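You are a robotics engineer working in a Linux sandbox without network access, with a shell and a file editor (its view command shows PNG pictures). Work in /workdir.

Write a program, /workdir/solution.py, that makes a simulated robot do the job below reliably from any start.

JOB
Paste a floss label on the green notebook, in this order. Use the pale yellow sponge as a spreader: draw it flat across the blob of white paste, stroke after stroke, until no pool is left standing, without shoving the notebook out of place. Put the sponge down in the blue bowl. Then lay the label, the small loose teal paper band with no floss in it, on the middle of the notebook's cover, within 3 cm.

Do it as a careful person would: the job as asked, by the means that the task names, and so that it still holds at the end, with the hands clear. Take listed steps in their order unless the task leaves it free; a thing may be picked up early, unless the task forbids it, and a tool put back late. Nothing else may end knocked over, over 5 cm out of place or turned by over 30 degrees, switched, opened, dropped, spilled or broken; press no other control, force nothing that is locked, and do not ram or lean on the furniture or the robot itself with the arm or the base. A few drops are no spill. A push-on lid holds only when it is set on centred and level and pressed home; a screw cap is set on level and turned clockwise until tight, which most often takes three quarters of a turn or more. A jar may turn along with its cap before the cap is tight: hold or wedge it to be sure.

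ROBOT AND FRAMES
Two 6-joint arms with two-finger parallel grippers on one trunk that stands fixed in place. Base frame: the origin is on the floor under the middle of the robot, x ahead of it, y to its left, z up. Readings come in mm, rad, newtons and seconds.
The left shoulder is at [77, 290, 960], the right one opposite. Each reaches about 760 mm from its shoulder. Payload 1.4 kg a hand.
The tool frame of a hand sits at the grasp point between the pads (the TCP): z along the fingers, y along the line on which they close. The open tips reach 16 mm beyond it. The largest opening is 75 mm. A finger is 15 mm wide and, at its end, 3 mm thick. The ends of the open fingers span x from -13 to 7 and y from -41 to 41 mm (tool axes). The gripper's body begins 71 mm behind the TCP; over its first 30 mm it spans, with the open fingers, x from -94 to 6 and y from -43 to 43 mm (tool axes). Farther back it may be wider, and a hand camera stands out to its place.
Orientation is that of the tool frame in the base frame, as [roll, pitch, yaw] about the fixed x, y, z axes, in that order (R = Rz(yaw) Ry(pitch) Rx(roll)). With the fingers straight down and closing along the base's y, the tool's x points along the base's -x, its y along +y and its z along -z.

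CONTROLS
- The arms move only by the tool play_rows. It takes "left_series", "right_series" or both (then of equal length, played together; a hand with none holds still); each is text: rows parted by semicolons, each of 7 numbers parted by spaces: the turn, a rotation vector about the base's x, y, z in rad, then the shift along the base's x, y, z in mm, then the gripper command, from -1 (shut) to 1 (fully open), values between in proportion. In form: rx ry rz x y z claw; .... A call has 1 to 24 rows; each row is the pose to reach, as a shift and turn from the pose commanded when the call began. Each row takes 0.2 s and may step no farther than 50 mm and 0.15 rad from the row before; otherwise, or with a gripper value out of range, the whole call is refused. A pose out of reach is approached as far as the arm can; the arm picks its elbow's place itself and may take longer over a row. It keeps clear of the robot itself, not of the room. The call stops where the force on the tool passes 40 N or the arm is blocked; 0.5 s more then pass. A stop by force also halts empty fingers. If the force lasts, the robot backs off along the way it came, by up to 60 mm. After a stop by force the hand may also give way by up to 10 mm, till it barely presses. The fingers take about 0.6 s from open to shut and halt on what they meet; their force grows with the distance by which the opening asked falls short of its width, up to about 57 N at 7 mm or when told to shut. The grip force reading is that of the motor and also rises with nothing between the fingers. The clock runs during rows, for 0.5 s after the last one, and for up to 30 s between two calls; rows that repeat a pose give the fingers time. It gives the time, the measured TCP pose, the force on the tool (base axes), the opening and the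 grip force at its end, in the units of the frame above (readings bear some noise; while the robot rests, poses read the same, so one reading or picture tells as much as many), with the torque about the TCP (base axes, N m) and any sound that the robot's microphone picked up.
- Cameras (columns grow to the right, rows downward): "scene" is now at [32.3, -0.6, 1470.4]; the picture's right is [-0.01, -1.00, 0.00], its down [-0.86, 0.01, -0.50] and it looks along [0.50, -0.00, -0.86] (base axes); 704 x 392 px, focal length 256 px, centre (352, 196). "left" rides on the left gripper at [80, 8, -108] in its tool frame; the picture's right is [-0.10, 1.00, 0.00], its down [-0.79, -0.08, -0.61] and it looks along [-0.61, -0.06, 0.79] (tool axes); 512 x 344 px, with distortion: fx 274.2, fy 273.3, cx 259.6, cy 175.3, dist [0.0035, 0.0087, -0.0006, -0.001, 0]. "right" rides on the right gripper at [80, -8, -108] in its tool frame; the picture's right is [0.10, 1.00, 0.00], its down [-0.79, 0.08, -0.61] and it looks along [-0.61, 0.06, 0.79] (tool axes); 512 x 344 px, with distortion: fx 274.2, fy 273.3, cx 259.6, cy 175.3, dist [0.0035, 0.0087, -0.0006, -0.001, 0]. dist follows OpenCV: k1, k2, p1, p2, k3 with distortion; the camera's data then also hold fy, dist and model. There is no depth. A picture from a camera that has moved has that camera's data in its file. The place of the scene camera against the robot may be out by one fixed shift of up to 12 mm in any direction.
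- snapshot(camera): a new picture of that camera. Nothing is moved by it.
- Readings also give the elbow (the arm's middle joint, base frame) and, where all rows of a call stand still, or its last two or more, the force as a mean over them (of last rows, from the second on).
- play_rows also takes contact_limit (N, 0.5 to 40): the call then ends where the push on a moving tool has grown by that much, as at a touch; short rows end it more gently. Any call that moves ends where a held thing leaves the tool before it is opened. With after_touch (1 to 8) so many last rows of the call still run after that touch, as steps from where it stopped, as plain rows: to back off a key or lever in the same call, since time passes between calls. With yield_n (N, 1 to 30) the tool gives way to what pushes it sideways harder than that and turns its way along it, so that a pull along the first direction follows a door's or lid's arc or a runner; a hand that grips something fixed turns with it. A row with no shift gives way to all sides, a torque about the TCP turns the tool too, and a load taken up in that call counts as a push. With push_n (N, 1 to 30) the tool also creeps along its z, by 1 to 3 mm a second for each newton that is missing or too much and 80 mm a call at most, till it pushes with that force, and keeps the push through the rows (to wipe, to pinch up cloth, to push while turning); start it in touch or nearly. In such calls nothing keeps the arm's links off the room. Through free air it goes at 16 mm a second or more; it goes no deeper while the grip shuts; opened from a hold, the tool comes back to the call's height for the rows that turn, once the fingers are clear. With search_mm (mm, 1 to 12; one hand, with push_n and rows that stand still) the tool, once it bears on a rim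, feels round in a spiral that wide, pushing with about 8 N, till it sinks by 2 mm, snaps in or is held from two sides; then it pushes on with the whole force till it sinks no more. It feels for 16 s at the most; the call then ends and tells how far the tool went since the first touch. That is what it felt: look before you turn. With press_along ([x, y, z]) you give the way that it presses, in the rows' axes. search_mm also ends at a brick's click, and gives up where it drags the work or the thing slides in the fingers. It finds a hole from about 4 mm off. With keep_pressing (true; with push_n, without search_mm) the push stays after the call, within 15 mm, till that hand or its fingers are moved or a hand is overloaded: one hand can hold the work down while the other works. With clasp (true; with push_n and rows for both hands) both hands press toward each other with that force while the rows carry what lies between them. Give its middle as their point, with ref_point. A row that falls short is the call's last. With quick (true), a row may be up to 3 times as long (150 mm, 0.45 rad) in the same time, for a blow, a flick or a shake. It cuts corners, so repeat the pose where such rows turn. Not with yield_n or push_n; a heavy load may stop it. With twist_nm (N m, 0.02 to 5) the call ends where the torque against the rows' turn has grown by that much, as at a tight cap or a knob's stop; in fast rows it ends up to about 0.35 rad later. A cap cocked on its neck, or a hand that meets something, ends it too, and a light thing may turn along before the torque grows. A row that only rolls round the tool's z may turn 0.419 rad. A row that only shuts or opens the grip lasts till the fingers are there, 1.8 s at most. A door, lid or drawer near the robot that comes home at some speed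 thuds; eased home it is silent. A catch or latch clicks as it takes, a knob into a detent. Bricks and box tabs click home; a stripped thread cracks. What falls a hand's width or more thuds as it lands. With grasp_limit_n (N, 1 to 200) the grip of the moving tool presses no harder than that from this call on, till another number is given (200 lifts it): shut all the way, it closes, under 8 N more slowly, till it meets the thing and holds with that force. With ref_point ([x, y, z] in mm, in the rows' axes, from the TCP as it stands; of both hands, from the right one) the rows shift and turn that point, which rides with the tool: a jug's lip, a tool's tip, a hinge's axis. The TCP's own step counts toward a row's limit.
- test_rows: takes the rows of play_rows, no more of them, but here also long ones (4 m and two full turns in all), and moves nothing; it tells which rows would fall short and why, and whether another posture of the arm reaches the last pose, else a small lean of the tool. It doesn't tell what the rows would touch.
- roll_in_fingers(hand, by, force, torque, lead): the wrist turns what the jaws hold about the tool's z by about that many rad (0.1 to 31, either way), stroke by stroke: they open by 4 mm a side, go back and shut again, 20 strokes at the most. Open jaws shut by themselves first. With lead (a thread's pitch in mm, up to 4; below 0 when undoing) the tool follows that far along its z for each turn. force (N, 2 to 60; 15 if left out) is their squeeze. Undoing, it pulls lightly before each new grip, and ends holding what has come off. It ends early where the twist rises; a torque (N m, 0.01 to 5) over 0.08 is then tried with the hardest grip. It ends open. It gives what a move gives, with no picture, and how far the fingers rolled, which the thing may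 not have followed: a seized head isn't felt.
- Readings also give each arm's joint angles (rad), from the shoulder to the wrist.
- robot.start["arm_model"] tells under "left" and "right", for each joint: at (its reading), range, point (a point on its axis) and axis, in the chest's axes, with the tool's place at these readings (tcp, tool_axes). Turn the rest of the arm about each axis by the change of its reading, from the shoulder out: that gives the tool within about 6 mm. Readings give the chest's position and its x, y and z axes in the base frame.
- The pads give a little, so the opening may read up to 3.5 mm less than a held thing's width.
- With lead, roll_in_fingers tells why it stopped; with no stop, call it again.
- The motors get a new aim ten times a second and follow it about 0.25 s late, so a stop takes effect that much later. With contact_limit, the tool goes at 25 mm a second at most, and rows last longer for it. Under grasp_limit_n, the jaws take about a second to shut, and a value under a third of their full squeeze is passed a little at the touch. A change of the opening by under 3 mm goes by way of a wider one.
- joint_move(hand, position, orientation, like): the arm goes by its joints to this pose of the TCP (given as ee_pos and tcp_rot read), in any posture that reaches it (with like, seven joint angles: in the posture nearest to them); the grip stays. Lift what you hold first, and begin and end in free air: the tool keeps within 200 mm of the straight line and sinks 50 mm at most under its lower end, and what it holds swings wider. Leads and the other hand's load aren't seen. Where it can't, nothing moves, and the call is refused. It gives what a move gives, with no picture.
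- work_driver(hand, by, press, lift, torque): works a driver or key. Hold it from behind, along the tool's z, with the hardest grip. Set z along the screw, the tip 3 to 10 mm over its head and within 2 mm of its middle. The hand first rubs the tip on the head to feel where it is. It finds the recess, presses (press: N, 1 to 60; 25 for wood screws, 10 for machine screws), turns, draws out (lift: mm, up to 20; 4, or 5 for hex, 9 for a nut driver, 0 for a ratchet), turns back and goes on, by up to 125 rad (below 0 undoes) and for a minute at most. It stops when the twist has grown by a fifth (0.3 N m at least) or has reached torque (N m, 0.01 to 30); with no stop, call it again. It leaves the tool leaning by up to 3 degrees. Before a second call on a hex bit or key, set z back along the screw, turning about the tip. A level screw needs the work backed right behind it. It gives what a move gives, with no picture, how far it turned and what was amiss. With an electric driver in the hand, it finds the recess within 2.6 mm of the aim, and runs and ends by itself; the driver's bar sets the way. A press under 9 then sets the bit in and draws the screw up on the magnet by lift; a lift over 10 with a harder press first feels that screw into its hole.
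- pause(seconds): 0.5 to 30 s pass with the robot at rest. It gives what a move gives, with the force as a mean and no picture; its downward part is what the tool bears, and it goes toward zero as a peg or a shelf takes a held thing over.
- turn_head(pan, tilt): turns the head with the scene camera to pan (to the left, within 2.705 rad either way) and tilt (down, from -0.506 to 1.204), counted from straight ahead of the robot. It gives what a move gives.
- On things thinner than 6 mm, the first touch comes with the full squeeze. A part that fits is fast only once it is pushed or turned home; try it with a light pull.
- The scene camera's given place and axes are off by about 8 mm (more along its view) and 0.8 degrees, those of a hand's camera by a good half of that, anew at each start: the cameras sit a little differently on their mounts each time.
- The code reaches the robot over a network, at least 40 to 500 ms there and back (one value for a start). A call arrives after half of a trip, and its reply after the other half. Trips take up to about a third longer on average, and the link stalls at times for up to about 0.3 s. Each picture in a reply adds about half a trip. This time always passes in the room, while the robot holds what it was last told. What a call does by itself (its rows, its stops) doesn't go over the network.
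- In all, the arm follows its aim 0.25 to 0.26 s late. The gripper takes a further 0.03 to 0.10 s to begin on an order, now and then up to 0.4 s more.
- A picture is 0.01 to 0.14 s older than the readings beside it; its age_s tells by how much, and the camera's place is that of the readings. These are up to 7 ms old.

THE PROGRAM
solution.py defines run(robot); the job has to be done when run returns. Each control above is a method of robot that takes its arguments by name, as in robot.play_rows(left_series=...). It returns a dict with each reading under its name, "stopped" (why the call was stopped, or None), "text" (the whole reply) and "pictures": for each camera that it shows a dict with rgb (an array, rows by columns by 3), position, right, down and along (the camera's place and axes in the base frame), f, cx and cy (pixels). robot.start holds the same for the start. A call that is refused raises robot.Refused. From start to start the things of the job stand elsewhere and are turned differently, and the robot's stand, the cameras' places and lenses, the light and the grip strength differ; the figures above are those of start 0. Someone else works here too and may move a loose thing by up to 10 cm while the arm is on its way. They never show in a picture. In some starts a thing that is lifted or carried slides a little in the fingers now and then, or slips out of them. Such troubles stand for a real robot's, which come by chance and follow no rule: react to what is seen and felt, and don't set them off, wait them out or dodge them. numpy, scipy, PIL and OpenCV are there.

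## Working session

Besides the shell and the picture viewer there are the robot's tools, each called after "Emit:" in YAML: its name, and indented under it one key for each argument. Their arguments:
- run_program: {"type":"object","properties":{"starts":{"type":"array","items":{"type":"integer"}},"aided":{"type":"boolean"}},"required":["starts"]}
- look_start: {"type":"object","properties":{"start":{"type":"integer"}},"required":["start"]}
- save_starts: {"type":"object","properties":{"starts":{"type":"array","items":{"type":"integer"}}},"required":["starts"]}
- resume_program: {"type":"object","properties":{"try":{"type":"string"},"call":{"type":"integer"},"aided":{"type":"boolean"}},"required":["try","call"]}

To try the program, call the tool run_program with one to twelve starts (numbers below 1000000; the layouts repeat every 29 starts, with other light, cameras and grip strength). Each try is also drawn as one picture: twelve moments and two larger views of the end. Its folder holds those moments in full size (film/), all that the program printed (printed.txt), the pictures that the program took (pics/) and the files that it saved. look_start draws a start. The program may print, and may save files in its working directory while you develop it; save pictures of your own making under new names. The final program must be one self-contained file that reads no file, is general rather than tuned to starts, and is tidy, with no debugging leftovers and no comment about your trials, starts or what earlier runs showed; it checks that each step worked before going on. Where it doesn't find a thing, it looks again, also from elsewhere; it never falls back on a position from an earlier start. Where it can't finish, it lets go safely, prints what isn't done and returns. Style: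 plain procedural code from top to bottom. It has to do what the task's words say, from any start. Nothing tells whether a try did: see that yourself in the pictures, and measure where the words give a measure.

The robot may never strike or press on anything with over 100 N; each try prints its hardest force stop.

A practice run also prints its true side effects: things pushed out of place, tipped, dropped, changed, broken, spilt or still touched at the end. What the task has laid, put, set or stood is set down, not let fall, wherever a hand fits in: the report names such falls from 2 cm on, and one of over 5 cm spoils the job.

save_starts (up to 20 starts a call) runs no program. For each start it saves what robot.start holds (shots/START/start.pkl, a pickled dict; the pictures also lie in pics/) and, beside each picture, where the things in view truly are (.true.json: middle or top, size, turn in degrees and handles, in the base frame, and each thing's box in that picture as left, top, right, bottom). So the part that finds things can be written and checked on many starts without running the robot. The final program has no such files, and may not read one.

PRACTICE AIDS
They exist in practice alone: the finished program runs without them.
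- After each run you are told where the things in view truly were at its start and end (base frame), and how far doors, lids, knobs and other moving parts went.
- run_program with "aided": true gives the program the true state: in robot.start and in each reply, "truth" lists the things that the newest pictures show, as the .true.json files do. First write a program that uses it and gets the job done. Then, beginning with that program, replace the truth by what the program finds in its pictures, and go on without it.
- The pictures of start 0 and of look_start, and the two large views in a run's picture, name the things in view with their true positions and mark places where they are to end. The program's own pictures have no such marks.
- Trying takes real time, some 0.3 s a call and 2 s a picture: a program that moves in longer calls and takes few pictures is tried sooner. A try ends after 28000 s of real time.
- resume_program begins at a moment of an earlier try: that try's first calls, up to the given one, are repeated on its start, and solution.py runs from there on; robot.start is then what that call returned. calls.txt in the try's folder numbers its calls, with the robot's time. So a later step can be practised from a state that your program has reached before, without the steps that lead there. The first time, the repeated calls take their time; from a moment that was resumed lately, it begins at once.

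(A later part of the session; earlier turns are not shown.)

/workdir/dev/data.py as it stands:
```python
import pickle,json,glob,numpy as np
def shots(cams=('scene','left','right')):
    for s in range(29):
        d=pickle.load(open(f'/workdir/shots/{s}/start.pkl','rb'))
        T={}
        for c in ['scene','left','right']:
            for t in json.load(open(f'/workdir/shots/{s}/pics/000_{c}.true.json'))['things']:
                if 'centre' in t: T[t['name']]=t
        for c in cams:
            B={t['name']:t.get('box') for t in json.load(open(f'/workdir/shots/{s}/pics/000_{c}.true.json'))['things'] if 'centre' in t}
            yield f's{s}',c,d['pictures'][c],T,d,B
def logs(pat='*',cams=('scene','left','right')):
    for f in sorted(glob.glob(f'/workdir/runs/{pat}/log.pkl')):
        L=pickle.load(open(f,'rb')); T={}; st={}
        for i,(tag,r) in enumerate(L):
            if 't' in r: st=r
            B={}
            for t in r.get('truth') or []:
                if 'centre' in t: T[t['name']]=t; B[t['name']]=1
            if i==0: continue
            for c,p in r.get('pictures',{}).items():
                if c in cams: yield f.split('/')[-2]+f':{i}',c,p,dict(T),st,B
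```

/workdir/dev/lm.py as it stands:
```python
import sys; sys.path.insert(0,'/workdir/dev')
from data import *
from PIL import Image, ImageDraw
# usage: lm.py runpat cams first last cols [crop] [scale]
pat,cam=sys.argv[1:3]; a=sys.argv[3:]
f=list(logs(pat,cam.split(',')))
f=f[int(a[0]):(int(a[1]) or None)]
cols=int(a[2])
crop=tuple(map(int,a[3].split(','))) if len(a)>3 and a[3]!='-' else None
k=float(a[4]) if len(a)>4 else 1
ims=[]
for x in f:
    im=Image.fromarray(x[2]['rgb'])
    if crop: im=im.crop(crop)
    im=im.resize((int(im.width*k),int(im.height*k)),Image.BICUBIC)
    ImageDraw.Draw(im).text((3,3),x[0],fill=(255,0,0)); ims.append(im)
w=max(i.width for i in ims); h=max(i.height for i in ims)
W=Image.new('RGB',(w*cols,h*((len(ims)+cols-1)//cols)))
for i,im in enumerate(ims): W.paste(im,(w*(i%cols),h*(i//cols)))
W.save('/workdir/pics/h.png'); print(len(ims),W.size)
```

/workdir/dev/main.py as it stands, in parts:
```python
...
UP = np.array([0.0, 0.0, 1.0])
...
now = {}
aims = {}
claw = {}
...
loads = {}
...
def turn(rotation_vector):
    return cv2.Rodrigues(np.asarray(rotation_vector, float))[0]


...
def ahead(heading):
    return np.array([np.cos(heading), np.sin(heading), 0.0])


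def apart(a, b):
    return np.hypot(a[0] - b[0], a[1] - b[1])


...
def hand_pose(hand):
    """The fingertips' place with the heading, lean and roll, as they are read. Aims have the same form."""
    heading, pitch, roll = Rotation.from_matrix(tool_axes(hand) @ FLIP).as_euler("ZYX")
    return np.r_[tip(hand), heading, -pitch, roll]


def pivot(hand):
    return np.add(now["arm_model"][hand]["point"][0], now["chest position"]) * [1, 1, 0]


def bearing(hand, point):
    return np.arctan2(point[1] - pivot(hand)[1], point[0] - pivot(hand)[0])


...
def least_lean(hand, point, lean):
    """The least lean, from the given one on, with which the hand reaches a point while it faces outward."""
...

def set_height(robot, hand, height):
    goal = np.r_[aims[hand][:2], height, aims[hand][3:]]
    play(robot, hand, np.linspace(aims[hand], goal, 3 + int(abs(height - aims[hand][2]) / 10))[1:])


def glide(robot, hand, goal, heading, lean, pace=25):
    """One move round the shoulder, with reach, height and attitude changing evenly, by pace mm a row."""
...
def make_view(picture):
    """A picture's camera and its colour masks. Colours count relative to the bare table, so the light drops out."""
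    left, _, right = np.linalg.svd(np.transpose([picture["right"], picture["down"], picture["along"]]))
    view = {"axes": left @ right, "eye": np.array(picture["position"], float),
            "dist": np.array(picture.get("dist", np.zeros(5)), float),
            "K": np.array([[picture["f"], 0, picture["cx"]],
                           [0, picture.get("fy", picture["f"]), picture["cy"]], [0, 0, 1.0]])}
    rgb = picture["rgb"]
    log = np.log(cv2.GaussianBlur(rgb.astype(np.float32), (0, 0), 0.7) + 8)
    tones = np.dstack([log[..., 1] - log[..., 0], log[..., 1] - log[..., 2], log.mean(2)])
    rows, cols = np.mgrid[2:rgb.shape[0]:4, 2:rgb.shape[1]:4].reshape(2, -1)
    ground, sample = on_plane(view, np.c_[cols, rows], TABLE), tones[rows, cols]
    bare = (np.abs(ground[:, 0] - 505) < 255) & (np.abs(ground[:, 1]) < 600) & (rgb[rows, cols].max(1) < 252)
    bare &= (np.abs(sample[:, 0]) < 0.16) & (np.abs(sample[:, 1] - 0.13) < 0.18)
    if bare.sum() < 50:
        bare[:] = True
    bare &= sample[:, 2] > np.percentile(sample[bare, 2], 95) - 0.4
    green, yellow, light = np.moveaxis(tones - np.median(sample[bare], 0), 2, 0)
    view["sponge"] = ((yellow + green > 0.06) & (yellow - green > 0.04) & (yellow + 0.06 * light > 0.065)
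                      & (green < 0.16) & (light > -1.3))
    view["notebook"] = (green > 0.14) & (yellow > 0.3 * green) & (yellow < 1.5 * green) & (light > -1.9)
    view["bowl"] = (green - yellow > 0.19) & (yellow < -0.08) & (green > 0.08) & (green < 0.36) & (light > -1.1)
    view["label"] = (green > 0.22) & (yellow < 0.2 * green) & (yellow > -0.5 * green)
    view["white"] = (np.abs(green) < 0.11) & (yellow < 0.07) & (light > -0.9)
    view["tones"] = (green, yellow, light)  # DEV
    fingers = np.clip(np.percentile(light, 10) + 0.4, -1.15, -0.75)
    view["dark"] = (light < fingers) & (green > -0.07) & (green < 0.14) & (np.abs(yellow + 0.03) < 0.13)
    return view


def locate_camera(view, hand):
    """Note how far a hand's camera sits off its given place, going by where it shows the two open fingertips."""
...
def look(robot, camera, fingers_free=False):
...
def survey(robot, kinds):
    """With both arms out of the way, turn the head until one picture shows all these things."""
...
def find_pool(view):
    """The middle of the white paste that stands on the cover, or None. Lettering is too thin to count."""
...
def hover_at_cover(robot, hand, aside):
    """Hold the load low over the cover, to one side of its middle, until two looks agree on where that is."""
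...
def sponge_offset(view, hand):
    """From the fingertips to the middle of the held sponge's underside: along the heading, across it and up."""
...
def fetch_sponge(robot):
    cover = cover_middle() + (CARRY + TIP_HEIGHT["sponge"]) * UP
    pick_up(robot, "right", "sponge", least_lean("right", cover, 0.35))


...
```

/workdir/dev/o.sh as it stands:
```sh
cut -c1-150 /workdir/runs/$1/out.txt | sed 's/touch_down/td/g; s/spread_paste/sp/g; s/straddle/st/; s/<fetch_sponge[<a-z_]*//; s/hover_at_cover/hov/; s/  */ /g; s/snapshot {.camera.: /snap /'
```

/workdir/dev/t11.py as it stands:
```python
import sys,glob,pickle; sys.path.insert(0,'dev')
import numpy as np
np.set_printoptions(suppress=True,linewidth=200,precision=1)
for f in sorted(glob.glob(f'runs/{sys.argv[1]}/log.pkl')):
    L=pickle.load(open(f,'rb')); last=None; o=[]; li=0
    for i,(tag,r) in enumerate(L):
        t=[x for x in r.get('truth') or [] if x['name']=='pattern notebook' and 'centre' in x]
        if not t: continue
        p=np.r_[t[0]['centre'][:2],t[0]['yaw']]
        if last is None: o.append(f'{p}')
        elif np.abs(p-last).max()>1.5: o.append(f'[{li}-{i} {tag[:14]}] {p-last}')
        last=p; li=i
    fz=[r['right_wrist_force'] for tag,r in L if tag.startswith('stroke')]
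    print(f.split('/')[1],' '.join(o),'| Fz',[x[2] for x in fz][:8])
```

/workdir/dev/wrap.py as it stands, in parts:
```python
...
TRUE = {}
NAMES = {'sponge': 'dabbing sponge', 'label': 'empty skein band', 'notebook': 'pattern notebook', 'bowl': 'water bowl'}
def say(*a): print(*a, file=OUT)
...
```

```bash
cd /workdir; python dev/t11.py '017*'; sh dev/o.sh 017_start6 | sed 's/ *\[ */[/g; s/ *\]/]/g; s/\.\([] ]\)/\1/g; s/set_height/sh/; s/ true.*//' | sed -n 5,150p
```

```text
017_start17 [540.  50.   0.] | Fz []
017_start2 [540.  50.   0.] | Fz []
017_start6 [540.  45.   2.] | Fz []
017_start7 [440.  50.   0.] | Fz []
 3 turn_head {'pan': 0.0, 'tilt': 1.0} survey<sp
 4 snap 'scene'} look<survey<sp
 find notebook[535.6 33.9 757.8 91.4 0.2 -0.9] m[0.99]
 find sponge[491.2 -121.5 760.2 10.9 0.1 0.1] m[1.0]
 find bowl[438.4 -333.6 760.5 2.9 -0.1 -0.2] m[0.99]
 grip_attitude[10.9 30.4]
 5 t12 r go<st[435.6 -132.4 860.3][11 -31 0] lag[2 0 5] q 1.953 Fz 3.2 g 74.9 0.1 
 6 snap 'right'} look<st<pick_up
 locate_camera[[4.7, -2.5, -5.2],[4.7, -2.4, -5.2]]
 find sponge[500.3 -104.6 770.6 9.7 0.8 -0.6] m[0.97, 0.05]
 grip_attitude[9.7 30.4]
 7 t14 r go<st[465.8 -111.3 822.6][10 -30 0] lag[-3 -1 2] q 1.826 Fz -0.3 g 74.9 0.1 
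 8 snap 'right'} look<st<pick_up
 find sponge[495.1 -102.9 770.2 10.1 0.9 0] m[0.98, 0.02, 0.01]
 9 t17 r td<st[487 -103.7 783.8][10 -30 -0] lag[-5 0 2] q 1.754 Fz 1.9 g 74.9 0.1 
 10 t18 r sh<td<st[487.9 -103.3 780.7][10 -30 0] lag[-4 0 3] q 1.754 Fz 1.2 g 74.9 0.1 
 11 t19 r sh<td<st[489.7 -103 777.6][10 -30 0] lag[-2 0 3] q 1.752 Fz 1.5 g 74.9 0.1 
 12 t20 r sh<td<st[491.1 -102.5 774.1][10 -30 0] lag[-1 1 4] q 1.752 Fz 1.8 g 74.9 0.1 
 13 t22 r sh<td<st[492.4 -102 770.7][10 -30 0] lag[0 1 4] q 1.752 Fz 3.3 g 74.9 0.1 
 14 t23 r sh<td<st[493 -101.5 768.1][10 -31 0] lag[1 2 6] q 1.752 Fz 1.7 g 74.9 0.1 
 15 t24 r sh<td<st[493.5 -101.2 766.5][10 -31 0] lag[1 2 8] q 1.752 Fz 2.2 g 74.9 0.1 
 16 t25 r sh<td<st[493.5 -101.1 766][10 -31 0] lag[1 2 12] q 1.754 Fz 5.3 g 74.8 0.0 
 17 t26 r sh<st<pick_up[493.4 -101.2 767.1][10 -31 0] lag[1 2 1] q 1.752 Fz -0.1 g 74.9 0.1 
 18 snap 'right'} look<st<pick_up
 find sponge[492.5 -104.3 766.7 9.7 0.6 -0.1] m[0.97, 0.01]
 19 t28 r sh<pick_up[493.4 -101.2 767.3][10 -31 0] lag[1 2 -2] q 1.752 Fz -0.9 g 74.9 0.0 
 20 t29 r sh<pick_up[493.2 -101.7 767.6][10 -31 0] lag[1 2 -4] q 1.752 Fz -3.1 g 74.9 0.1 
 21 t30 r sh<pick_up[490.3 -102.9 767.4][10 -30 0] lag[-2 0 -8] q 1.751 Fz -1.9 g 74.9 0.1 
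 22 t31 r sh<pick_up[487.9 -104.3 768.9][10 -29 -0] lag[-4 -1 -9] q 1.751 Fz -2.8 g 74.9 0.0 
 23 t32 r sh<pick_up[487.3 -104 772.4][10 -29 -0] lag[-5 -1 -9] q 1.749 Fz -3.9 g 74.9 0.1 
 24 t33 r sh<pick_up[488.9 -103.5 772.1][10 -30 -0] lag[-3 0 -2] q 1.749 Fz 0.3 g 74.9 0.2 
 25 t37 r set_gap<pick_up[491.1 -103.1 773][10 -30 -0] lag[-1 0 -1] q 1.749 Fz -0.5 g 40.3 2.7 
 26 t38 r set_gap<pick_up[491.1 -103 773.1][10 -30 -0] lag[-1 0 -1] q 1.749 Fz -0.1 g 40.3 2.9 
 27 t40 r go<rise[488.4 -104.5 808.7][10 -29 -0] lag[-4 -1 -7] q 1.703 Fz -2.2 g 40.0 2.7 
 28 t42 r go<hov[574.2 -26.3 815.5][28 -31 -0] lag[2 -1 6] q 0.962 Fz 0.0 g 40.0 2.7 
 29 snap 'right'} look<hov<sp
 find notebook[547.9 56.1 765.1 90.3 2.4 -1.3] m[0.84]
 30 t44 r go<hov[584.1 -5 820.2][29 -35 -0] lag[-2 -2 3] q 0.949 Fz 0.0 g 40.0 3.5 
 31 snap 'right'} look<hov<sp
 find notebook[546.5 56.9 766.7 90.4 1.9 -1.3] m[0.8]
 find_pool[546 61.5 778.8]
 find sponge[589.7 -3.3 813.8 208 3.1 -5.2] m[0.95, 0.01]
 sponge_offset[5.7 -1.3 -6.3]
 32 t46 r td<sp[570.8 14.7 802.5][31 -34 0] lag[1 -2 5] q 0.946 Fz 0.4 g 40.0 3.0 
 33 t47 r sh<td<sp[571.2 15.3 801.4][31 -34 0] lag[1 -1 8] q 0.944 Fz 1.8 g 40.0 3.0 
 34 t48 r sh<td<sp[571.7 17 799.1][31 -34 0] lag[2 1 10] q 0.946 Fz 1.2 g 40.0 2.6 
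 35 t50 r sh<td<sp[571.2 16.4 794.2][31 -34 -0] lag[1 0 9] q 0.955 Fz 1.6 g 40.0 2.9 
 36 t51 r sh<td<sp[571.7 16.7 791.3][31 -34 -0] lag[2 0 10] q 0.962 Fz 1.5 g 40.0 3.2 
 37 t52 r sh<td<sp[572.5 17.5 788.5][31 -35 -0] lag[3 1 11] q 0.963 Fz 2.3 g 40.0 2.7 
 38 t53 r sh<td<sp[573.3 18.1 786.6][31 -35 0] lag[3 2 13] q 0.967 Fz 3.0 g 40.0 3.4 
 39 t54 r sh<sp[572.6 17.4 788][32 -35 -0] lag[3 1 4] q 0.963 Fz -0.4 g 40.0 3.1 
 40 snap 'right'} look<sp
 find notebook[544.6 57.2 765.9 90.2 1.9 -1.5] m[0.92]
 41 t58 r sp[514.9 96.5 788.8][41 -35 -1] lag[7 -3 5] q 0.955 Fz 1.1 g 40.0 3.3 
 42 t61 r sp[569.5 21.7 787.9][32 -35 0] lag[0 5 4] q 0.962 Fz 1.4 g 40.0 3.2 
 43 t64 r sp[514.3 97.3 788.9][41 -35 -0] lag[7 -2 5] q 0.953 Fz 1.4 g 40.0 3.1 
 44 t66 r sp[568.6 22.7 787][32 -34 1] lag[-1 6 3] q 0.963 Fz 0.4 g 40.0 3.5 
 45 t69 r sp[513.8 97.5 789.1][41 -35 -0] lag[6 -2 5] q 0.953 Fz 1.6 g 40.0 4.1 
 46 t72 r sp[569.9 19.7 788.2][32 -34 0] lag[0 3 5] q 0.96 Fz -0.4 g 40.0 3.2 
 47 t74 r go<rise[548 4.7 811.8][32 -33 0] lag[-2 1 -7] q 1.115 Fz -0.6 g 40.0 3.6 
 48 t75 r go<hov[583.6 1.3 824.2][30 -36 -0] lag[1 3 6] q 0.972 Fz -0.1 g 40.0 3.1 
 49 snap 'right'} look<hov<sp
 find notebook[547.1 55.2 766.7 90.2 1.9 -1.4] m[0.86]
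 find_pool[574.6 101.4 780.9]
 find sponge[587.3 2.3 816.6 28.6 3.5 -5.5] m[0.96, 0.01]
 sponge_offset[3.7 -1 -7.6]
 50 t78 r td<sp[602.1 56.1 805.2][33 -41 -0] lag[1 -2 5] q 0.653 Fz 0.6 g 40.0 3.1 
 51 t80 r sh<td<sp[601.7 56 801.8][33 -40 0] lag[0 -2 5] q 0.651 Fz 0.3 g 40.0 3.1 
 52 t81 r sh<td<sp[601 56.1 797.3][33 -40 -0] lag[-1 -2 5] q 0.648 Fz -0.2 g 40.0 3.0 
 53 t82 r sh<td<sp[603.4 57.7 797.5][33 -41 -0] lag[2 0 9] q 0.648 Fz 1.8 g 40.0 3.3 
 54 t83 r sh<td<sp[603.6 57.8 794.7][33 -41 -0] lag[2 0 10] q 0.656 Fz 0.9 g 40.0 2.8 
 55 t84 r sh<td<sp[604.7 58.1 793.1][33 -41 -0] lag[3 0 13] q 0.66 Fz 1.0 g 40.0 3.3 
 56 t85 r sh<sp[604.2 58.1 792.6][33 -41 -0] lag[3 0 6] q 0.665 Fz -0.5 g 40.0 3.1 
 57 pause {'seconds': 1.5} look<sp
 58 snap 'right'} look<sp
 find notebook[542 63.5 766.2 88.3 1.4 -1.8] m[0.96]
 59 t91 r sp[543.1 138 791.2][43 -41 -1] lag[6 -2 4] q 0.661 Fz 0.2 g 40.0 2.8 
 60 t94 r sp[601.6 60.9 794][34 -41 0] lag[0 3 7] q 0.656 Fz -0.1 g 40.0 2.8 
 61 t97 r sp[545 137.8 790.5][43 -41 -1] lag[8 -2 3] q 0.663 Fz 0.5 g 40.0 3.1 
 62 t100 r sp[601.4 60.6 793.4][34 -41 0] lag[0 3 6] q 0.654 Fz 0.3 g 40.0 2.8 
 63 t102 r sp[547.1 135 790.4][42 -41 -1] lag[10 -5 3] q 0.66 Fz 0.1 g 40.0 3.1 
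 64 t105 r sp[600.5 63.4 791.2][34 -41 0] lag[-1 6 4] q 0.658 Fz 0.4 g 40.0 2.9 
 65 t106 r go<rise[574.6 43.2 822.1][34 -40 0] lag[0 3 -3] q 0.988 Fz 0.1 g 40.0 3.3 
 66 t108 r go<hov[582.7 8.1 825.6][31 -36 0] lag[2 3 7] q 0.937 Fz 1.2 g 40.0 2.9 
 67 snap 'right'} look<hov<sp
 find notebook[548.2 56.1 766.2 90.2 2.1 -1.4] m[0.87]
 find_pool None
 68 t109 r go<rise[560.8 -5.6 842.3][31 -35 0] lag[-1 0 -7] q 1.075 Fz -0.4 g 40.0 2.8 
 69 t112 r go<stow_sponge[445.6 -252.8 845.8][7 -28 -0] lag[0 1 -3] q 2.033 Fz -1.0 g 40.0 3.2 
 70 snap 'right'} look<stow_sponge
 find bowl[452.3 -319.8 762.1 52.1 0.2 -2.8] m[0.99]
 71 t114 r go<stow_sponge[448.5 -319.1 846.1][-2 -28 -0] lag[-4 1 -3] q 2.033 Fz -1.4 g 40.0 3.1 
 72 snap 'right'} look<stow_sponge
 find bowl[455 -323.2 761.8 14.1 -0.4 -2.4] m[0.98]
 find sponge None m[0.01]
 sponge_offset[3 0 -8]
 73 t117 r td<set_down[454.4 -322.7 793.6][-3 -29 -0] lag[2 0 5] q 2.115 Fz 1.6 g 40.0 3.3 
 74 t118 r sh<td<set_down[454.5 -322.7 790][-3 -29 -0] lag[3 0 5] q 2.117 Fz 1.2 g 40.0 3.0 
 75 t119 r sh<td<set_down[453.4 -322.6 784.6][-3 -29 -0] lag[1 0 4] q 2.128 Fz 2.7 g 40.0 3.5 
 76 t120 r sh<td<set_down[453.8 -322.2 781.4][-3 -29 -0] lag[2 1 5] q 2.131 Fz 2.8 g 40.0 3.5 
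 77 t121 r sh<td<set_down[453.6 -322.7 777.4][-3 -29 -0] lag[2 0 5] q 2.135 Fz 2.3 g 40.0 2.6 
 78 t122 r sh<td<set_down[454.3 -322.7 774.7][-3 -29 -0] lag[2 0 6] q 2.136 Fz 2.8 g 39.8 3.2 
 79 t123 r sh<td<set_down[455.3 -322.3 772.8][-3 -29 -0] lag[3 1 8] q 2.138 Fz 5.7 g 39.8 3.8 
 80 t124 r sh<td<set_down[456.3 -322.8 770.9][-3 -29 -0] lag[4 0 10] q 2.14 Fz 6.5 g 39.8 3.3 
 81 t126 r sh<set_down<stow_sponge[455.6 -322.9 772.6][-3 -29 -0] lag[4 0 2] q 2.138 Fz 0.7 g 39.8 3.6 
 82 t127 r set_gap<set_down<stow_sponge[454.3 -322.8 772][-3 -29 -0] lag[2 0 1] q 2.142 Fz -1.0 g 62.1 0.1 
 83 t128 r go<rise[448.6 -322.4 827.9][-3 -28 -0] lag[-3 1 -6] q 2.063 Fz -3.6 g 62.1 0.0 
 84 t129 r go<rise[450.2 -322.8 849.6][-3 -28 -0] lag[-2 0 -5] q 2.019 Fz -3.0 g 62.1 0.1 
 85 t132 r go<park[244.8 -478.4 991][-29 1 0] lag[0 2 -4] q 1.567 Fz -3.4 g 62.1 0.0 
 86 turn_head {'pan': 0.0, 'tilt': 1.0} survey<sponge_in_bowl<stow_sponge
 87 snap 'scene'} look<survey<sponge_in_bowl<stow_sponge
 find notebook[535.8 34.1 757.5 90.9 -0.1 -1.1] m[0.99]
 find sponge[452.2 -339.2 759.5 178.1 -0.1 -0.1] m[0.96]
 find bowl[438.8 -334.1 760.4 58.1 0.4 0.4] m[0.87]
 88 turn_head {'pan': 0.0, 'tilt': 1.0} survey<label_on_middle<lay_label
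 89 snap 'scene'} look<survey<label_on_middle<lay_label
 find notebook[535.7 34.1 757.6 91 -0 -1] m[0.99]
 find label[395.8 206 759.7 221.6 -0 -0] m[0.82]
 grip_attitude[401.6 22.3]
 90 t141 l go<st[361.7 175.4 864.1][41 -22 -0] lag[-1 -1 3] q 2.0 Fz 1.3 g 44.1 0.1 
 91 snap 'left'} look<st<pick_up<lay_label
 locate_camera[[2.3, -1.8, -2.3],[1.9, -1.0, -1.4]]
 find label[394.9 230.9 753.6 220.1 -0.8 0.8] m[0.9]
 grip_attitude[400.1 22.3]
 92 t143 l go<st[384 219.9 790.5][40 -23 -0] lag[2 0 5] q 2.161 Fz 3.1 g 44.1 0.0 
 93 snap 'left'} look<st<pick_up<lay_label
 find label[399.4 225.7 748.5 40.8 -0 0.3] m[0.93]
 94 t145 l td<st[393.6 224.8 761.8][40 -23 0] lag[-4 1 1] q 2.145 Fz 1.0 g 44.1 0.2 
 95 t146 l sh<td<st[395.3 224.6 758.7][40 -23 0] lag[-2 1 2] q 2.145 Fz 2.0 g 44.1 0.0 
 96 t147 l sh<td<st[397.1 224.2 755.6][40 -23 -0] lag[0 0 3] q 2.145 Fz 2.6 g 44.1 0.1 
 97 t148 l sh<td<st[397.3 224 755.3][40 -23 -0] lag[0 0 7] q 2.145 Fz 6.0 g 44.1 0.3 
 98 t149 l sh<td<st[397.2 223.8 755.3][40 -23 -0] lag[0 0 11] q 2.145 Fz 8.9 g 44.1 0.6 
 99 t150 l sh<st<pick_up[397.3 224 755.4][40 -23 -0] lag[0 0 0] q 2.145 Fz -1.2 g 44.1 0.1 
100 snap 'left'} look<st<pick_up<lay_label
 find label[397.1 219.6 754.3 40.7 -0.7 1.1] m[0.92]
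101 t152 l go<rise[394.4 224.8 786.2][40 -22 0] lag[-3 1 -4] q 2.11 Fz -2.6 g 44.1 0.1 
 grip_attitude[40.7 22.3]
102 t153 l go<st[386.8 208.8 784.6][40 -22 -0] lag[2 0 -2] q 2.124 Fz -0.2 g 44.1 0.0 
103 snap 'left'} look<st<pick_up<lay_label
 find label[396.3 221.4 753.8 219.5 -0.4 0.7] m[0.93]
104 t155 l td<st[394.9 217.9 769.5][41 -23 -0] lag[1 -2 4] q 2.129 Fz 2.7 g 44.1 0.1 
105 t156 l sh<td<st[395.7 217.7 765.5][41 -23 -1] lag[2 -2 4] q 2.136 Fz 1.8 g 44.1 0.0 
106 t157 l sh<td<st[396.7 217.6 762.2][41 -23 -1] lag[3 -2 4] q 2.136 Fz 2.3 g 44.1 0.1 
107 t158 l sh<td<st[395.5 217.7 757.2][41 -23 -0] lag[1 -2 3] q 2.143 Fz 1.6 g 44.1 0.1 
108 t159 l sh<td<st[395.4 218.1 755.6][41 -23 -0] lag[1 -1 6] q 2.143 Fz 3.1 g 44.1 0.0 
109 t160 l sh<td<st[395.4 218.1 755.6][41 -23 -0] lag[1 -1 10] q 2.145 Fz 7.7 g 44.1 0.5 
```

```bash
cd /workdir; python dev/lm.py 017_start6 right 3 10 4 - 0.75
```

```text
7 (1536, 516)
```

View /workdir/pics/h.png

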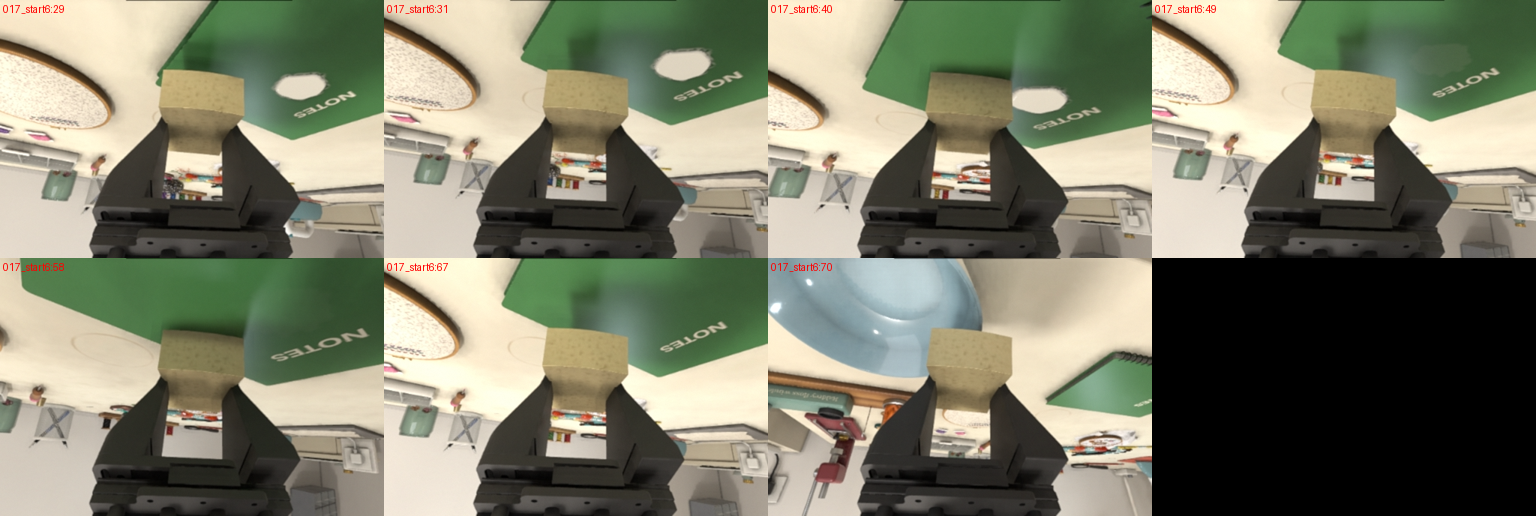

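```bash
cd /workdir; cat > dev/e7.py <<'E'

def run(robot):
    now.update(robot.start)
    for hand in ("left", "right"):
        aims[hand], claw[hand] = hand_pose(hand), 1.0
        locate_camera(make_view(now["pictures"][hand]), hand)
    hand='right'
    survey(robot, ("notebook", "sponge", "bowl"))
    fetch_sponge(robot)
    view = hover_at_cover(robot, hand, -70)
    target = find_pool(view)
    target = target - turn([0, 0, bearing(hand, target)]) @ sponge_offset(view, hand)
    way, reach = bearing(hand, target), apart(target, pivot(hand))
    ends = (way + 60 / reach, way - 60 / reach)
    lean = least_lean(hand, target, loads[hand]["lean"])
    for k,h in enumerate((6,3,0,-2,-4,-6,-8,-8)):
        height=target[2]+h
        for end in (ends[1-k%2],ends[k%2]):
            glide(robot, hand, pivot(hand) + reach * ahead(end) + height * UP, end, lean, pace=10)
            say('   true sponge', TRUE[NAMES['sponge']]['centre'], [c[2] for c in TRUE[NAMES['sponge']]['corners']])
        look(robot,hand)
E
cat dev/main.py dev/e7.py dev/wrap.py > solution.py
```

```text
(no output)
```

Emit:
run_program:
  starts: [7,0]
  aided: true

```text
start 7: the program ran to its end; ended at 79 s after 56 calls; force stops 0; side effects: sponge is still touched; picture: runs/018_start7/film.png
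truly, at the start (base frame, mm): dabbing sponge middle [414.0, -132.0, 774.0]; water bowl top [467.0, -386.0, 765.0], turned 32.0 degrees; empty skein band middle [406.0, 193.0, 763.0], turned 41.0 degrees; pattern notebook middle [440.0, 50.0, 766.0], turned 0.0 degrees; water bowl middle [467.0, -386.0, 788.0], turned 32.0 degrees; winder crank middle [584.0, -530.0, 823.0], turned to 0.0 degrees (shut 0.0, open 360.0); winder chuck middle [615.0, -430.0, 806.0], turned to 0.0 degrees (shut 0.0, open 360.0); floss cone middle [615.0, -320.0, 824.0], turned -90.0 degrees
truly, at the end (base frame, mm): dabbing sponge middle [483.0, 14.0, 788.0]; empty skein band middle [406.0, 193.0, 763.0], turned 41.0 degrees; pattern notebook middle [440.0, 50.0, 766.0], turned 0.0 degrees; practice hoop middle [640.0, -148.0, 765.0], turned -70.0 degrees; tiger embroidery hoop middle [714.0, 251.0, 767.0], turned -90.0 degrees; linen cloth middle [686.0, 284.0, 764.0]; floss cone middle [615.0, -320.0, 824.0], turned -90.0 degrees; floss bobbin middle [800.0, -150.0, 763.0], turned -65.0 degrees; floss bobbin middle [805.0, -205.0, 763.0], turned -105.0 degrees; water bowl middle [467.0, -386.0, 788.0], turned 32.0 degrees; empty spool middle [730.0, -305.0, 780.0], turned -90.0 degrees; flame floss skein middle [806.0, 259.0, 768.0], turned -90.0 degrees; punch needle middle [879.0, -34.0, 769.0], turned -90.0 degrees; floss skein middle [820.0, 272.0, 768.0], turned -90.0 degrees; empty spool middle [715.0, -350.0, 780.0], turned -90.0 degrees; floss bobbin middle [897.0, -105.0, 767.0], turned -92.0 degrees
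truly, parts that move: winder crank turns from 0 (shut) to 360 (open) degrees: 0 at the start, 0 to 0 on the way, 0 at the end; winder chuck turns from 0 (shut) to 360 (open) degrees: 0 at the start, 0 to 0 on the way, 0 at the end; hoop thumb screw turns from -360 (shut) to 360 (open) degrees: -0 at the start, -0 to -0 on the way, -0 at the end

start 0: the program ran to its end; ended at 88 s after 51 calls; force stops 0; side effects: sponge is still touched; picture: runs/018_start0/film.png
truly, at the start (base frame, mm): dabbing sponge middle [485.0, -141.0, 774.0]; water bowl top [563.0, -369.0, 765.0], turned 86.0 degrees; pattern notebook middle [540.0, 50.0, 766.0], turned 0.0 degrees; water bowl middle [563.0, -369.0, 788.0], turned 86.0 degrees
truly, at the end (base frame, mm): dabbing sponge middle [581.0, 18.0, 787.0]; pattern notebook middle [540.0, 50.0, 766.0], turned 0.0 degrees; practice hoop middle [740.0, -148.0, 765.0], turned -70.0 degrees; tiger embroidery hoop middle [814.0, 251.0, 767.0], turned -90.0 degrees; linen cloth middle [786.0, 284.0, 764.0]; floss cone middle [715.0, -320.0, 824.0], turned -90.0 degrees; floss bobbin middle [900.0, -150.0, 763.0], turned -65.0 degrees; water bowl middle [563.0, -369.0, 788.0], turned 86.0 degrees; floss bobbin middle [905.0, -205.0, 763.0], turned -105.0 degrees; empty spool middle [830.0, -305.0, 780.0], turned -90.0 degrees; flame floss skein middle [906.0, 259.0, 768.0], turned -90.0 degrees; empty spool middle [815.0, -350.0, 780.0], turned -90.0 degrees; punch needle middle [979.0, -34.0, 769.0], turned -90.0 degrees; floss skein middle [920.0, 272.0, 768.0], turned -90.0 degrees
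truly, parts that move: winder chuck turns from 0 (shut) to 360 (open) degrees: 0 at the start, 0 to 0 on the way, 0 at the end; winder crank turns from 0 (shut) to 360 (open) degrees: 0 at the start, 0 to 0 on the way, 0 at the end
```

```bash
cd /workdir; for s in 0 7; do sh dev/o.sh 018_start$s | sed 's/ *\[ */[/g; s/ *\]/]/g; s/\.\([] ]\)/\1/g; s/set_height/sh/;' | tail -40 | grep -v snap| awk 'NR%4==3||NR%4==0'; done; python dev/lm.py '018*' right 0 0 6 180,0,512,200 0.75
```

```text
 29 t52 r[508.9 96.3 786.6][42 -37 -1] lag[8 -5 -1] q 1.091 Fz -0.1 g 38.2 3.5 
 true sponge[518.0, 97.0, 787.0][784.0, 792.0, 790.0, 783.0]
 32 t57 r[572.6 10.7 785.2][31 -37 1] lag[0 5 1] q 1.093 Fz 0.5 g 38.2 3.3 
 true sponge[579.0, 15.0, 787.0][792.0, 784.0, 783.0, 782.0]
 35 t62 r[507.8 98.8 786.6][42 -37 -0] lag[6 -3 5] q 1.091 Fz 0.6 g 38.2 3.5 
 true sponge[517.0, 100.0, 787.0][784.0, 792.0, 791.0, 783.0]
 38 t67 r[573.5 10.4 784.8][31 -37 0] lag[1 5 6] q 1.091 Fz 0.0 g 38.2 3.0 
 true sponge[580.0, 14.0, 787.0][792.0, 784.0, 783.0, 783.0]
 41 t72 r[509.4 100.6 786.3][42 -37 -0] lag[8 -1 9] q 1.098 Fz 2.1 g 38.2 3.1 
 true sponge[518.0, 102.0, 787.0][784.0, 792.0, 791.0, 783.0]
 44 t77 r[574.6 14.2 784][31 -38 1] lag[2 9 9] q 1.098 Fz 1.3 g 38.2 3.6 
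 true sponge[581.0, 18.0, 787.0][792.0, 784.0, 783.0, 790.0]
 47 t82 r[512.6 99.8 786][42 -38 -1] lag[11 -2 13] q 1.1 Fz 2.4 g 38.2 3.8 
 true sponge[522.0, 100.0, 787.0][784.0, 792.0, 790.0, 783.0]
 50 t87 r[574.7 14.5 784][31 -38 1] lag[2 9 11] q 1.096 Fz 1.6 g 38.2 4.0 
 true sponge[581.0, 18.0, 787.0][792.0, 784.0, 783.0, 790.0]
 34 t50 r[392.7 98.1 787.7][50 -21 0] lag[-1 -2 -6] q 1.168 Fz -1.3 g 40.7 3.8 
 true sponge[403.0, 91.0, 789.0][787.0, 791.0, 791.0, 786.0]
 37 t54 r[473.5 11.3 786.8][37 -21 -0] lag[-3 -2 -4] q 1.175 Fz -0.5 g 40.7 3.4 
 true sponge[481.0, 8.0, 789.0][787.0, 792.0, 791.0, 786.0]
 40 t58 r[396.8 97.4 786.3][50 -22 -0] lag[3 -3 -2] q 1.176 Fz -0.2 g 40.7 3.1 
 true sponge[408.0, 90.0, 788.0][786.0, 791.0, 790.0, 785.0]
 43 t62 r[474.7 16 784.3][37 -22 0] lag[-2 3 -2] q 1.192 Fz -0.3 g 40.7 3.4 
 true sponge[481.0, 13.0, 787.0][785.0, 791.0, 790.0, 783.0]
 46 t66 r[399.4 97.9 784.6][50 -22 -1] lag[6 -2 1] q 1.185 Fz 0.9 g 40.7 3.0 
 true sponge[411.0, 91.0, 788.0][786.0, 791.0, 789.0, 784.0]
 49 t70 r[475.6 15.5 785.9][37 -22 0] lag[-1 2 4] q 1.187 Fz -0.1 g 40.7 3.3 
 true sponge[483.0, 12.0, 788.0][787.0, 792.0, 790.0, 785.0]
 52 t75 r[402.6 97 783.7][50 -23 -1] lag[9 -3 4] q 1.187 Fz 0.7 g 40.7 2.9 
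 true sponge[415.0, 89.0, 787.0][786.0, 790.0, 789.0, 785.0]
 55 t79 r[476.8 17.9 785.1][37 -22 0] lag[1 5 5] q 1.185 Fz 0.8 g 40.7 2.8 
 true sponge[483.0, 14.0, 788.0][786.0, 791.0, 790.0, 784.0]
25 (1494, 750)
```

View /workdir/pics/h.png

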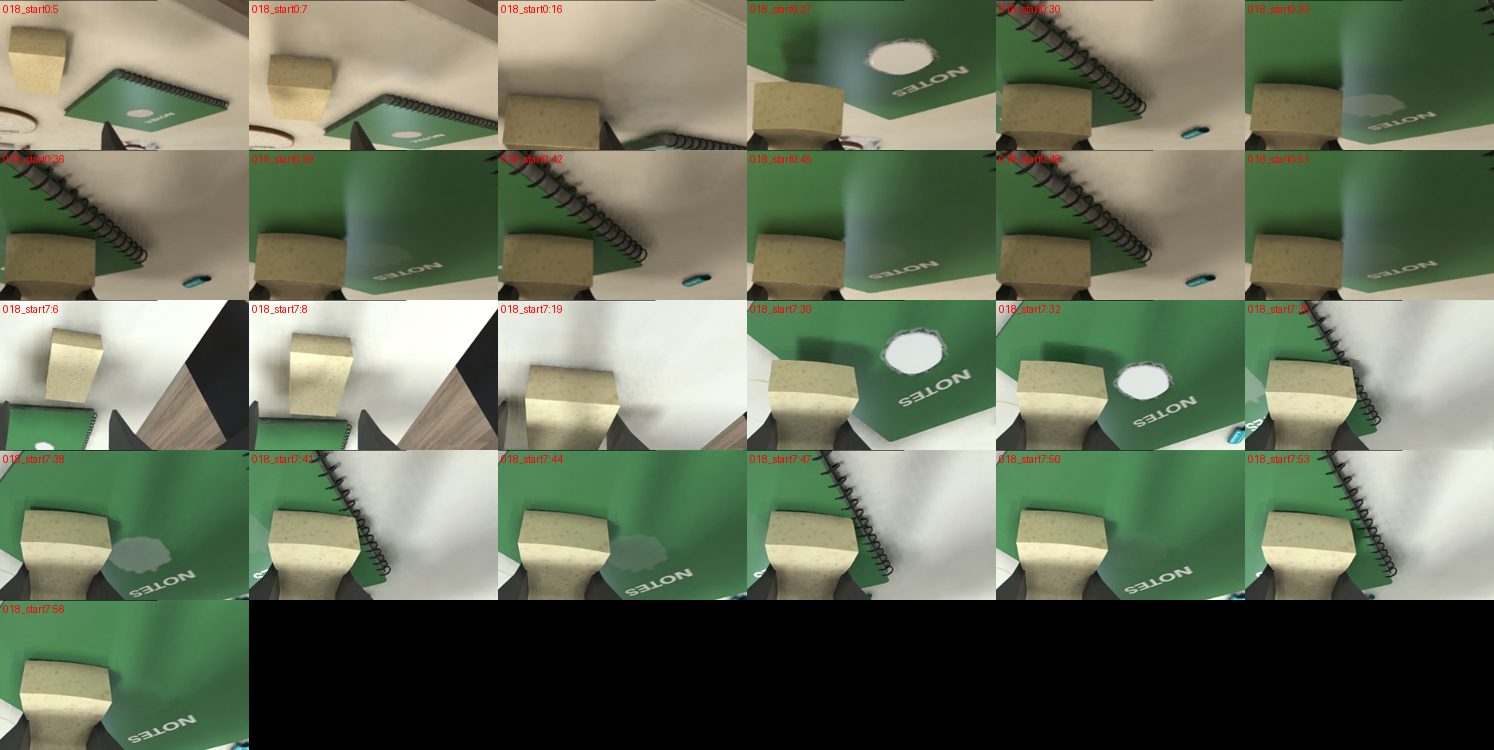

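```bash
cd /workdir; sed -i 's/^    view\["tones"\] = (green, yellow, light)  # DEV/    view["tones"] = (green, yellow, light); view["ref"] = np.median(sample[bare], 0), bare.sum()  # DEV/' dev/main.py; cat > dev/t17.py <<'E'
import sys; sys.path.insert(0,'dev')
from main import *
from data import *
np.set_printoptions(suppress=True,linewidth=200,precision=2)
last=None
for name,c,pic,T,st,B in logs(sys.argv[1],(sys.argv[2],)):
    v=make_view(pic); r,n=v['ref']
    if name.split(':')[0]!=last: last=name.split(':')[0]; print('\n',last,end=': ')
    print(f"{name.split(':')[1]}({r[0]*100:.0f},{r[1]*100:.0f},{r[2]:.1f},n{n//100},f{np.percentile(v['tones'][2],10)+r[2]:.1f})",end=' ')
E
python dev/t17.py '01[27]*' right
```

```text
 012_start11: 6(-3,9,5.2,n42,f3.8) 8(-3,9,5.2,n41,f3.7) 15(-3,8,5.2,n38,f3.8) 26(-3,9,5.3,n39,f3.9) 29(-3,9,5.3,n38,f3.9) 43(-3,9,5.3,n29,f3.9) 58(-3,9,5.3,n36,f3.9) 62(-3,9,5.2,n36,f3.8) 64(-3,8,5.3,n30,f3.8) 
 012_start14: 5(-5,13,5.4,n41,f3.9) 7(-6,14,5.3,n47,f3.8) 15(-6,13,5.3,n41,f3.9) 27(-5,12,5.4,n34,f3.8) 29(-6,14,5.3,n36,f3.9) 31(-5,12,5.4,n31,f3.9) 53(-6,13,5.3,n40,f3.8) 55(-6,14,5.3,n49,f3.8) 61(-6,13,5.3,n42,f3.9) 73(-5,13,5.4,n27,f3.9) 75(-5,13,5.4,n30,f3.8) 83(-5,13,5.3,n25,f3.7) 96(-5,13,5.4,n27,f3.9) 100(-5,13,5.4,n33,f3.9) 102(-5,13,5.4,n27,f3.9) 104(-5,13,5.3,n33,f3.7) 
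 012_start17: 6(-7,14,5.4,n33,f3.8) 8(-7,14,5.3,n34,f3.7) 10(-7,14,5.3,n35,f3.7) 17(-8,15,5.1,n28,f3.7) 31(-6,14,5.4,n22,f4.1) 33(-6,13,5.3,n21,f4.0) 73(-7,14,5.4,n37,f3.8) 75(-7,14,5.3,n21,f3.8) 78(-8,15,5.2,n38,f3.7) 86(-7,14,5.4,n34,f3.8) 88(-7,14,5.4,n31,f3.7) 91(-8,15,5.2,n36,f3.7) 99(-7,14,5.4,n38,f3.8) 101(-7,14,5.3,n35,f3.6) 103(-8,14,5.3,n34,f3.7) 110(-7,14,5.4,n29,f3.9) 112(-7,14,5.4,n32,f3.7) 115(-8,15,5.2,n35,f3.6) 
 012_start2: 6(-4,11,5.4,n26,f3.9) 8(-4,11,5.4,n23,f3.9) 14(-5,11,5.4,n25,f4.0) 26(-4,11,5.4,n19,f4.0) 28(-4,11,5.5,n18,f4.0) 43(-4,11,5.4,n14,f3.9) 57(-4,11,5.4,n18,f4.0) 61(-4,11,5.2,n21,f3.9) 63(11,-2,5.2,n10,f4.1) 83(-4,11,5.4,n25,f3.9) 85(-4,11,5.4,n25,f3.9) 93(-4,11,5.4,n28,f3.9) 105(-4,11,5.3,n17,f4.0) 108(-4,11,5.5,n21,f4.0) 
 012_start3: 6(-3,9,5.4,n49,f3.8) 8(-3,9,5.4,n49,f3.8) 16(-3,9,5.3,n38,f3.7) 29(-3,9,5.4,n37,f4.0) 32(-3,9,5.4,n36,f4.0) 45(-2,9,5.4,n28,f4.0) 59(-3,9,5.5,n29,f4.0) 63(-3,9,5.5,n19,f4.0) 65(-3,8,5.5,n20,f4.0) 
 012_start5: 6(-8,14,5.4,n35,f3.9) 8(-9,14,5.4,n30,f4.0) 16(-8,15,5.4,n40,f3.9) 28(-8,14,5.4,n36,f4.0) 30(-8,14,5.4,n37,f4.0) 33(-8,14,5.4,n36,f4.0) 46(-8,14,5.4,n30,f3.9) 59(-8,14,5.4,n36,f3.9) 62(-7,14,5.4,n42,f3.9) 64(-7,14,5.4,n17,f3.9) 
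 012_start6: 6(-7,14,5.3,n23,f4.1) 8(-7,14,5.4,n39,f4.0) 15(-7,13,5.4,n47,f4.0) 27(-6,13,5.4,n23,f4.0) 30(-6,13,5.4,n18,f4.0) 41(-6,13,5.4,n17,f4.0) 54(-6,13,5.4,n20,f3.9) 58(-6,13,5.3,n39,f4.0) 60(-6,13,5.4,n36,f3.9) 
 012_start7: 6(1,5,5.5,n31,f4.0) 9(1,4,5.5,n45,f4.1) 16(1,4,5.5,n52,f4.2) 27(1,5,5.5,n21,f4.2) 30(2,5,5.5,n32,f4.1) 44(2,5,5.5,n25,f4.1) 58(2,4,5.5,n32,f4.1) 60(2,5,5.5,n30,f4.1) 64(1,4,5.5,n23,f4.1) 66(2,4,5.5,n20,f4.1) 
 017_start17: 6(-7,14,5.4,n33,f3.8) 8(-7,14,5.3,n36,f3.7) 17(-8,15,5.1,n31,f3.6) 28(-6,14,5.4,n22,f4.0) 30(-7,14,5.4,n12,f4.1) 32(-6,14,5.4,n20,f4.0) 44(-6,14,5.3,n19,f4.0) 53(-6,14,5.4,n16,f4.0) 56(-6,13,5.3,n31,f4.1) 58(-6,13,5.4,n29,f4.0) 
 017_start2: 6(-4,11,5.4,n26,f3.9) 8(-4,11,5.4,n23,f3.9) 18(-5,11,5.5,n24,f4.0) 29(-4,11,5.5,n14,f4.0) 31(-4,11,5.4,n20,f4.0) 41(-4,12,5.3,n18,f3.9) 50(-4,12,5.5,n18,f4.0) 53(-5,11,5.3,n20,f4.1) 55(-4,11,5.4,n24,f4.0) 
 017_start6: 6(-7,14,5.3,n25,f4.1) 8(-7,14,5.3,n37,f4.0) 18(-7,13,5.4,n44,f4.0) 29(-6,13,5.4,n20,f4.0) 31(-6,13,5.4,n20,f4.0) 40(-6,13,5.4,n18,f4.0) 49(-6,13,5.4,n9,f4.1) 58(-6,13,5.4,n13,f3.9) 67(-6,13,5.4,n7,f4.1) 70(-6,13,5.3,n40,f4.0) 72(-4,12,5.3,n17,f4.0) 
 017_start7: 6(1,5,5.5,n31,f4.0) 8(1,5,5.4,n26,f4.2) 19(1,4,5.5,n57,f4.1) 30(2,4,5.5,n32,f4.1) 32(2,4,5.5,n32,f4.1) 42(2,4,5.5,n30,f4.1) 51(2,4,5.4,n32,f4.1) 54(0,5,5.2,n17,f4.2) 56(2,4,5.5,n17,f4.1) 
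```

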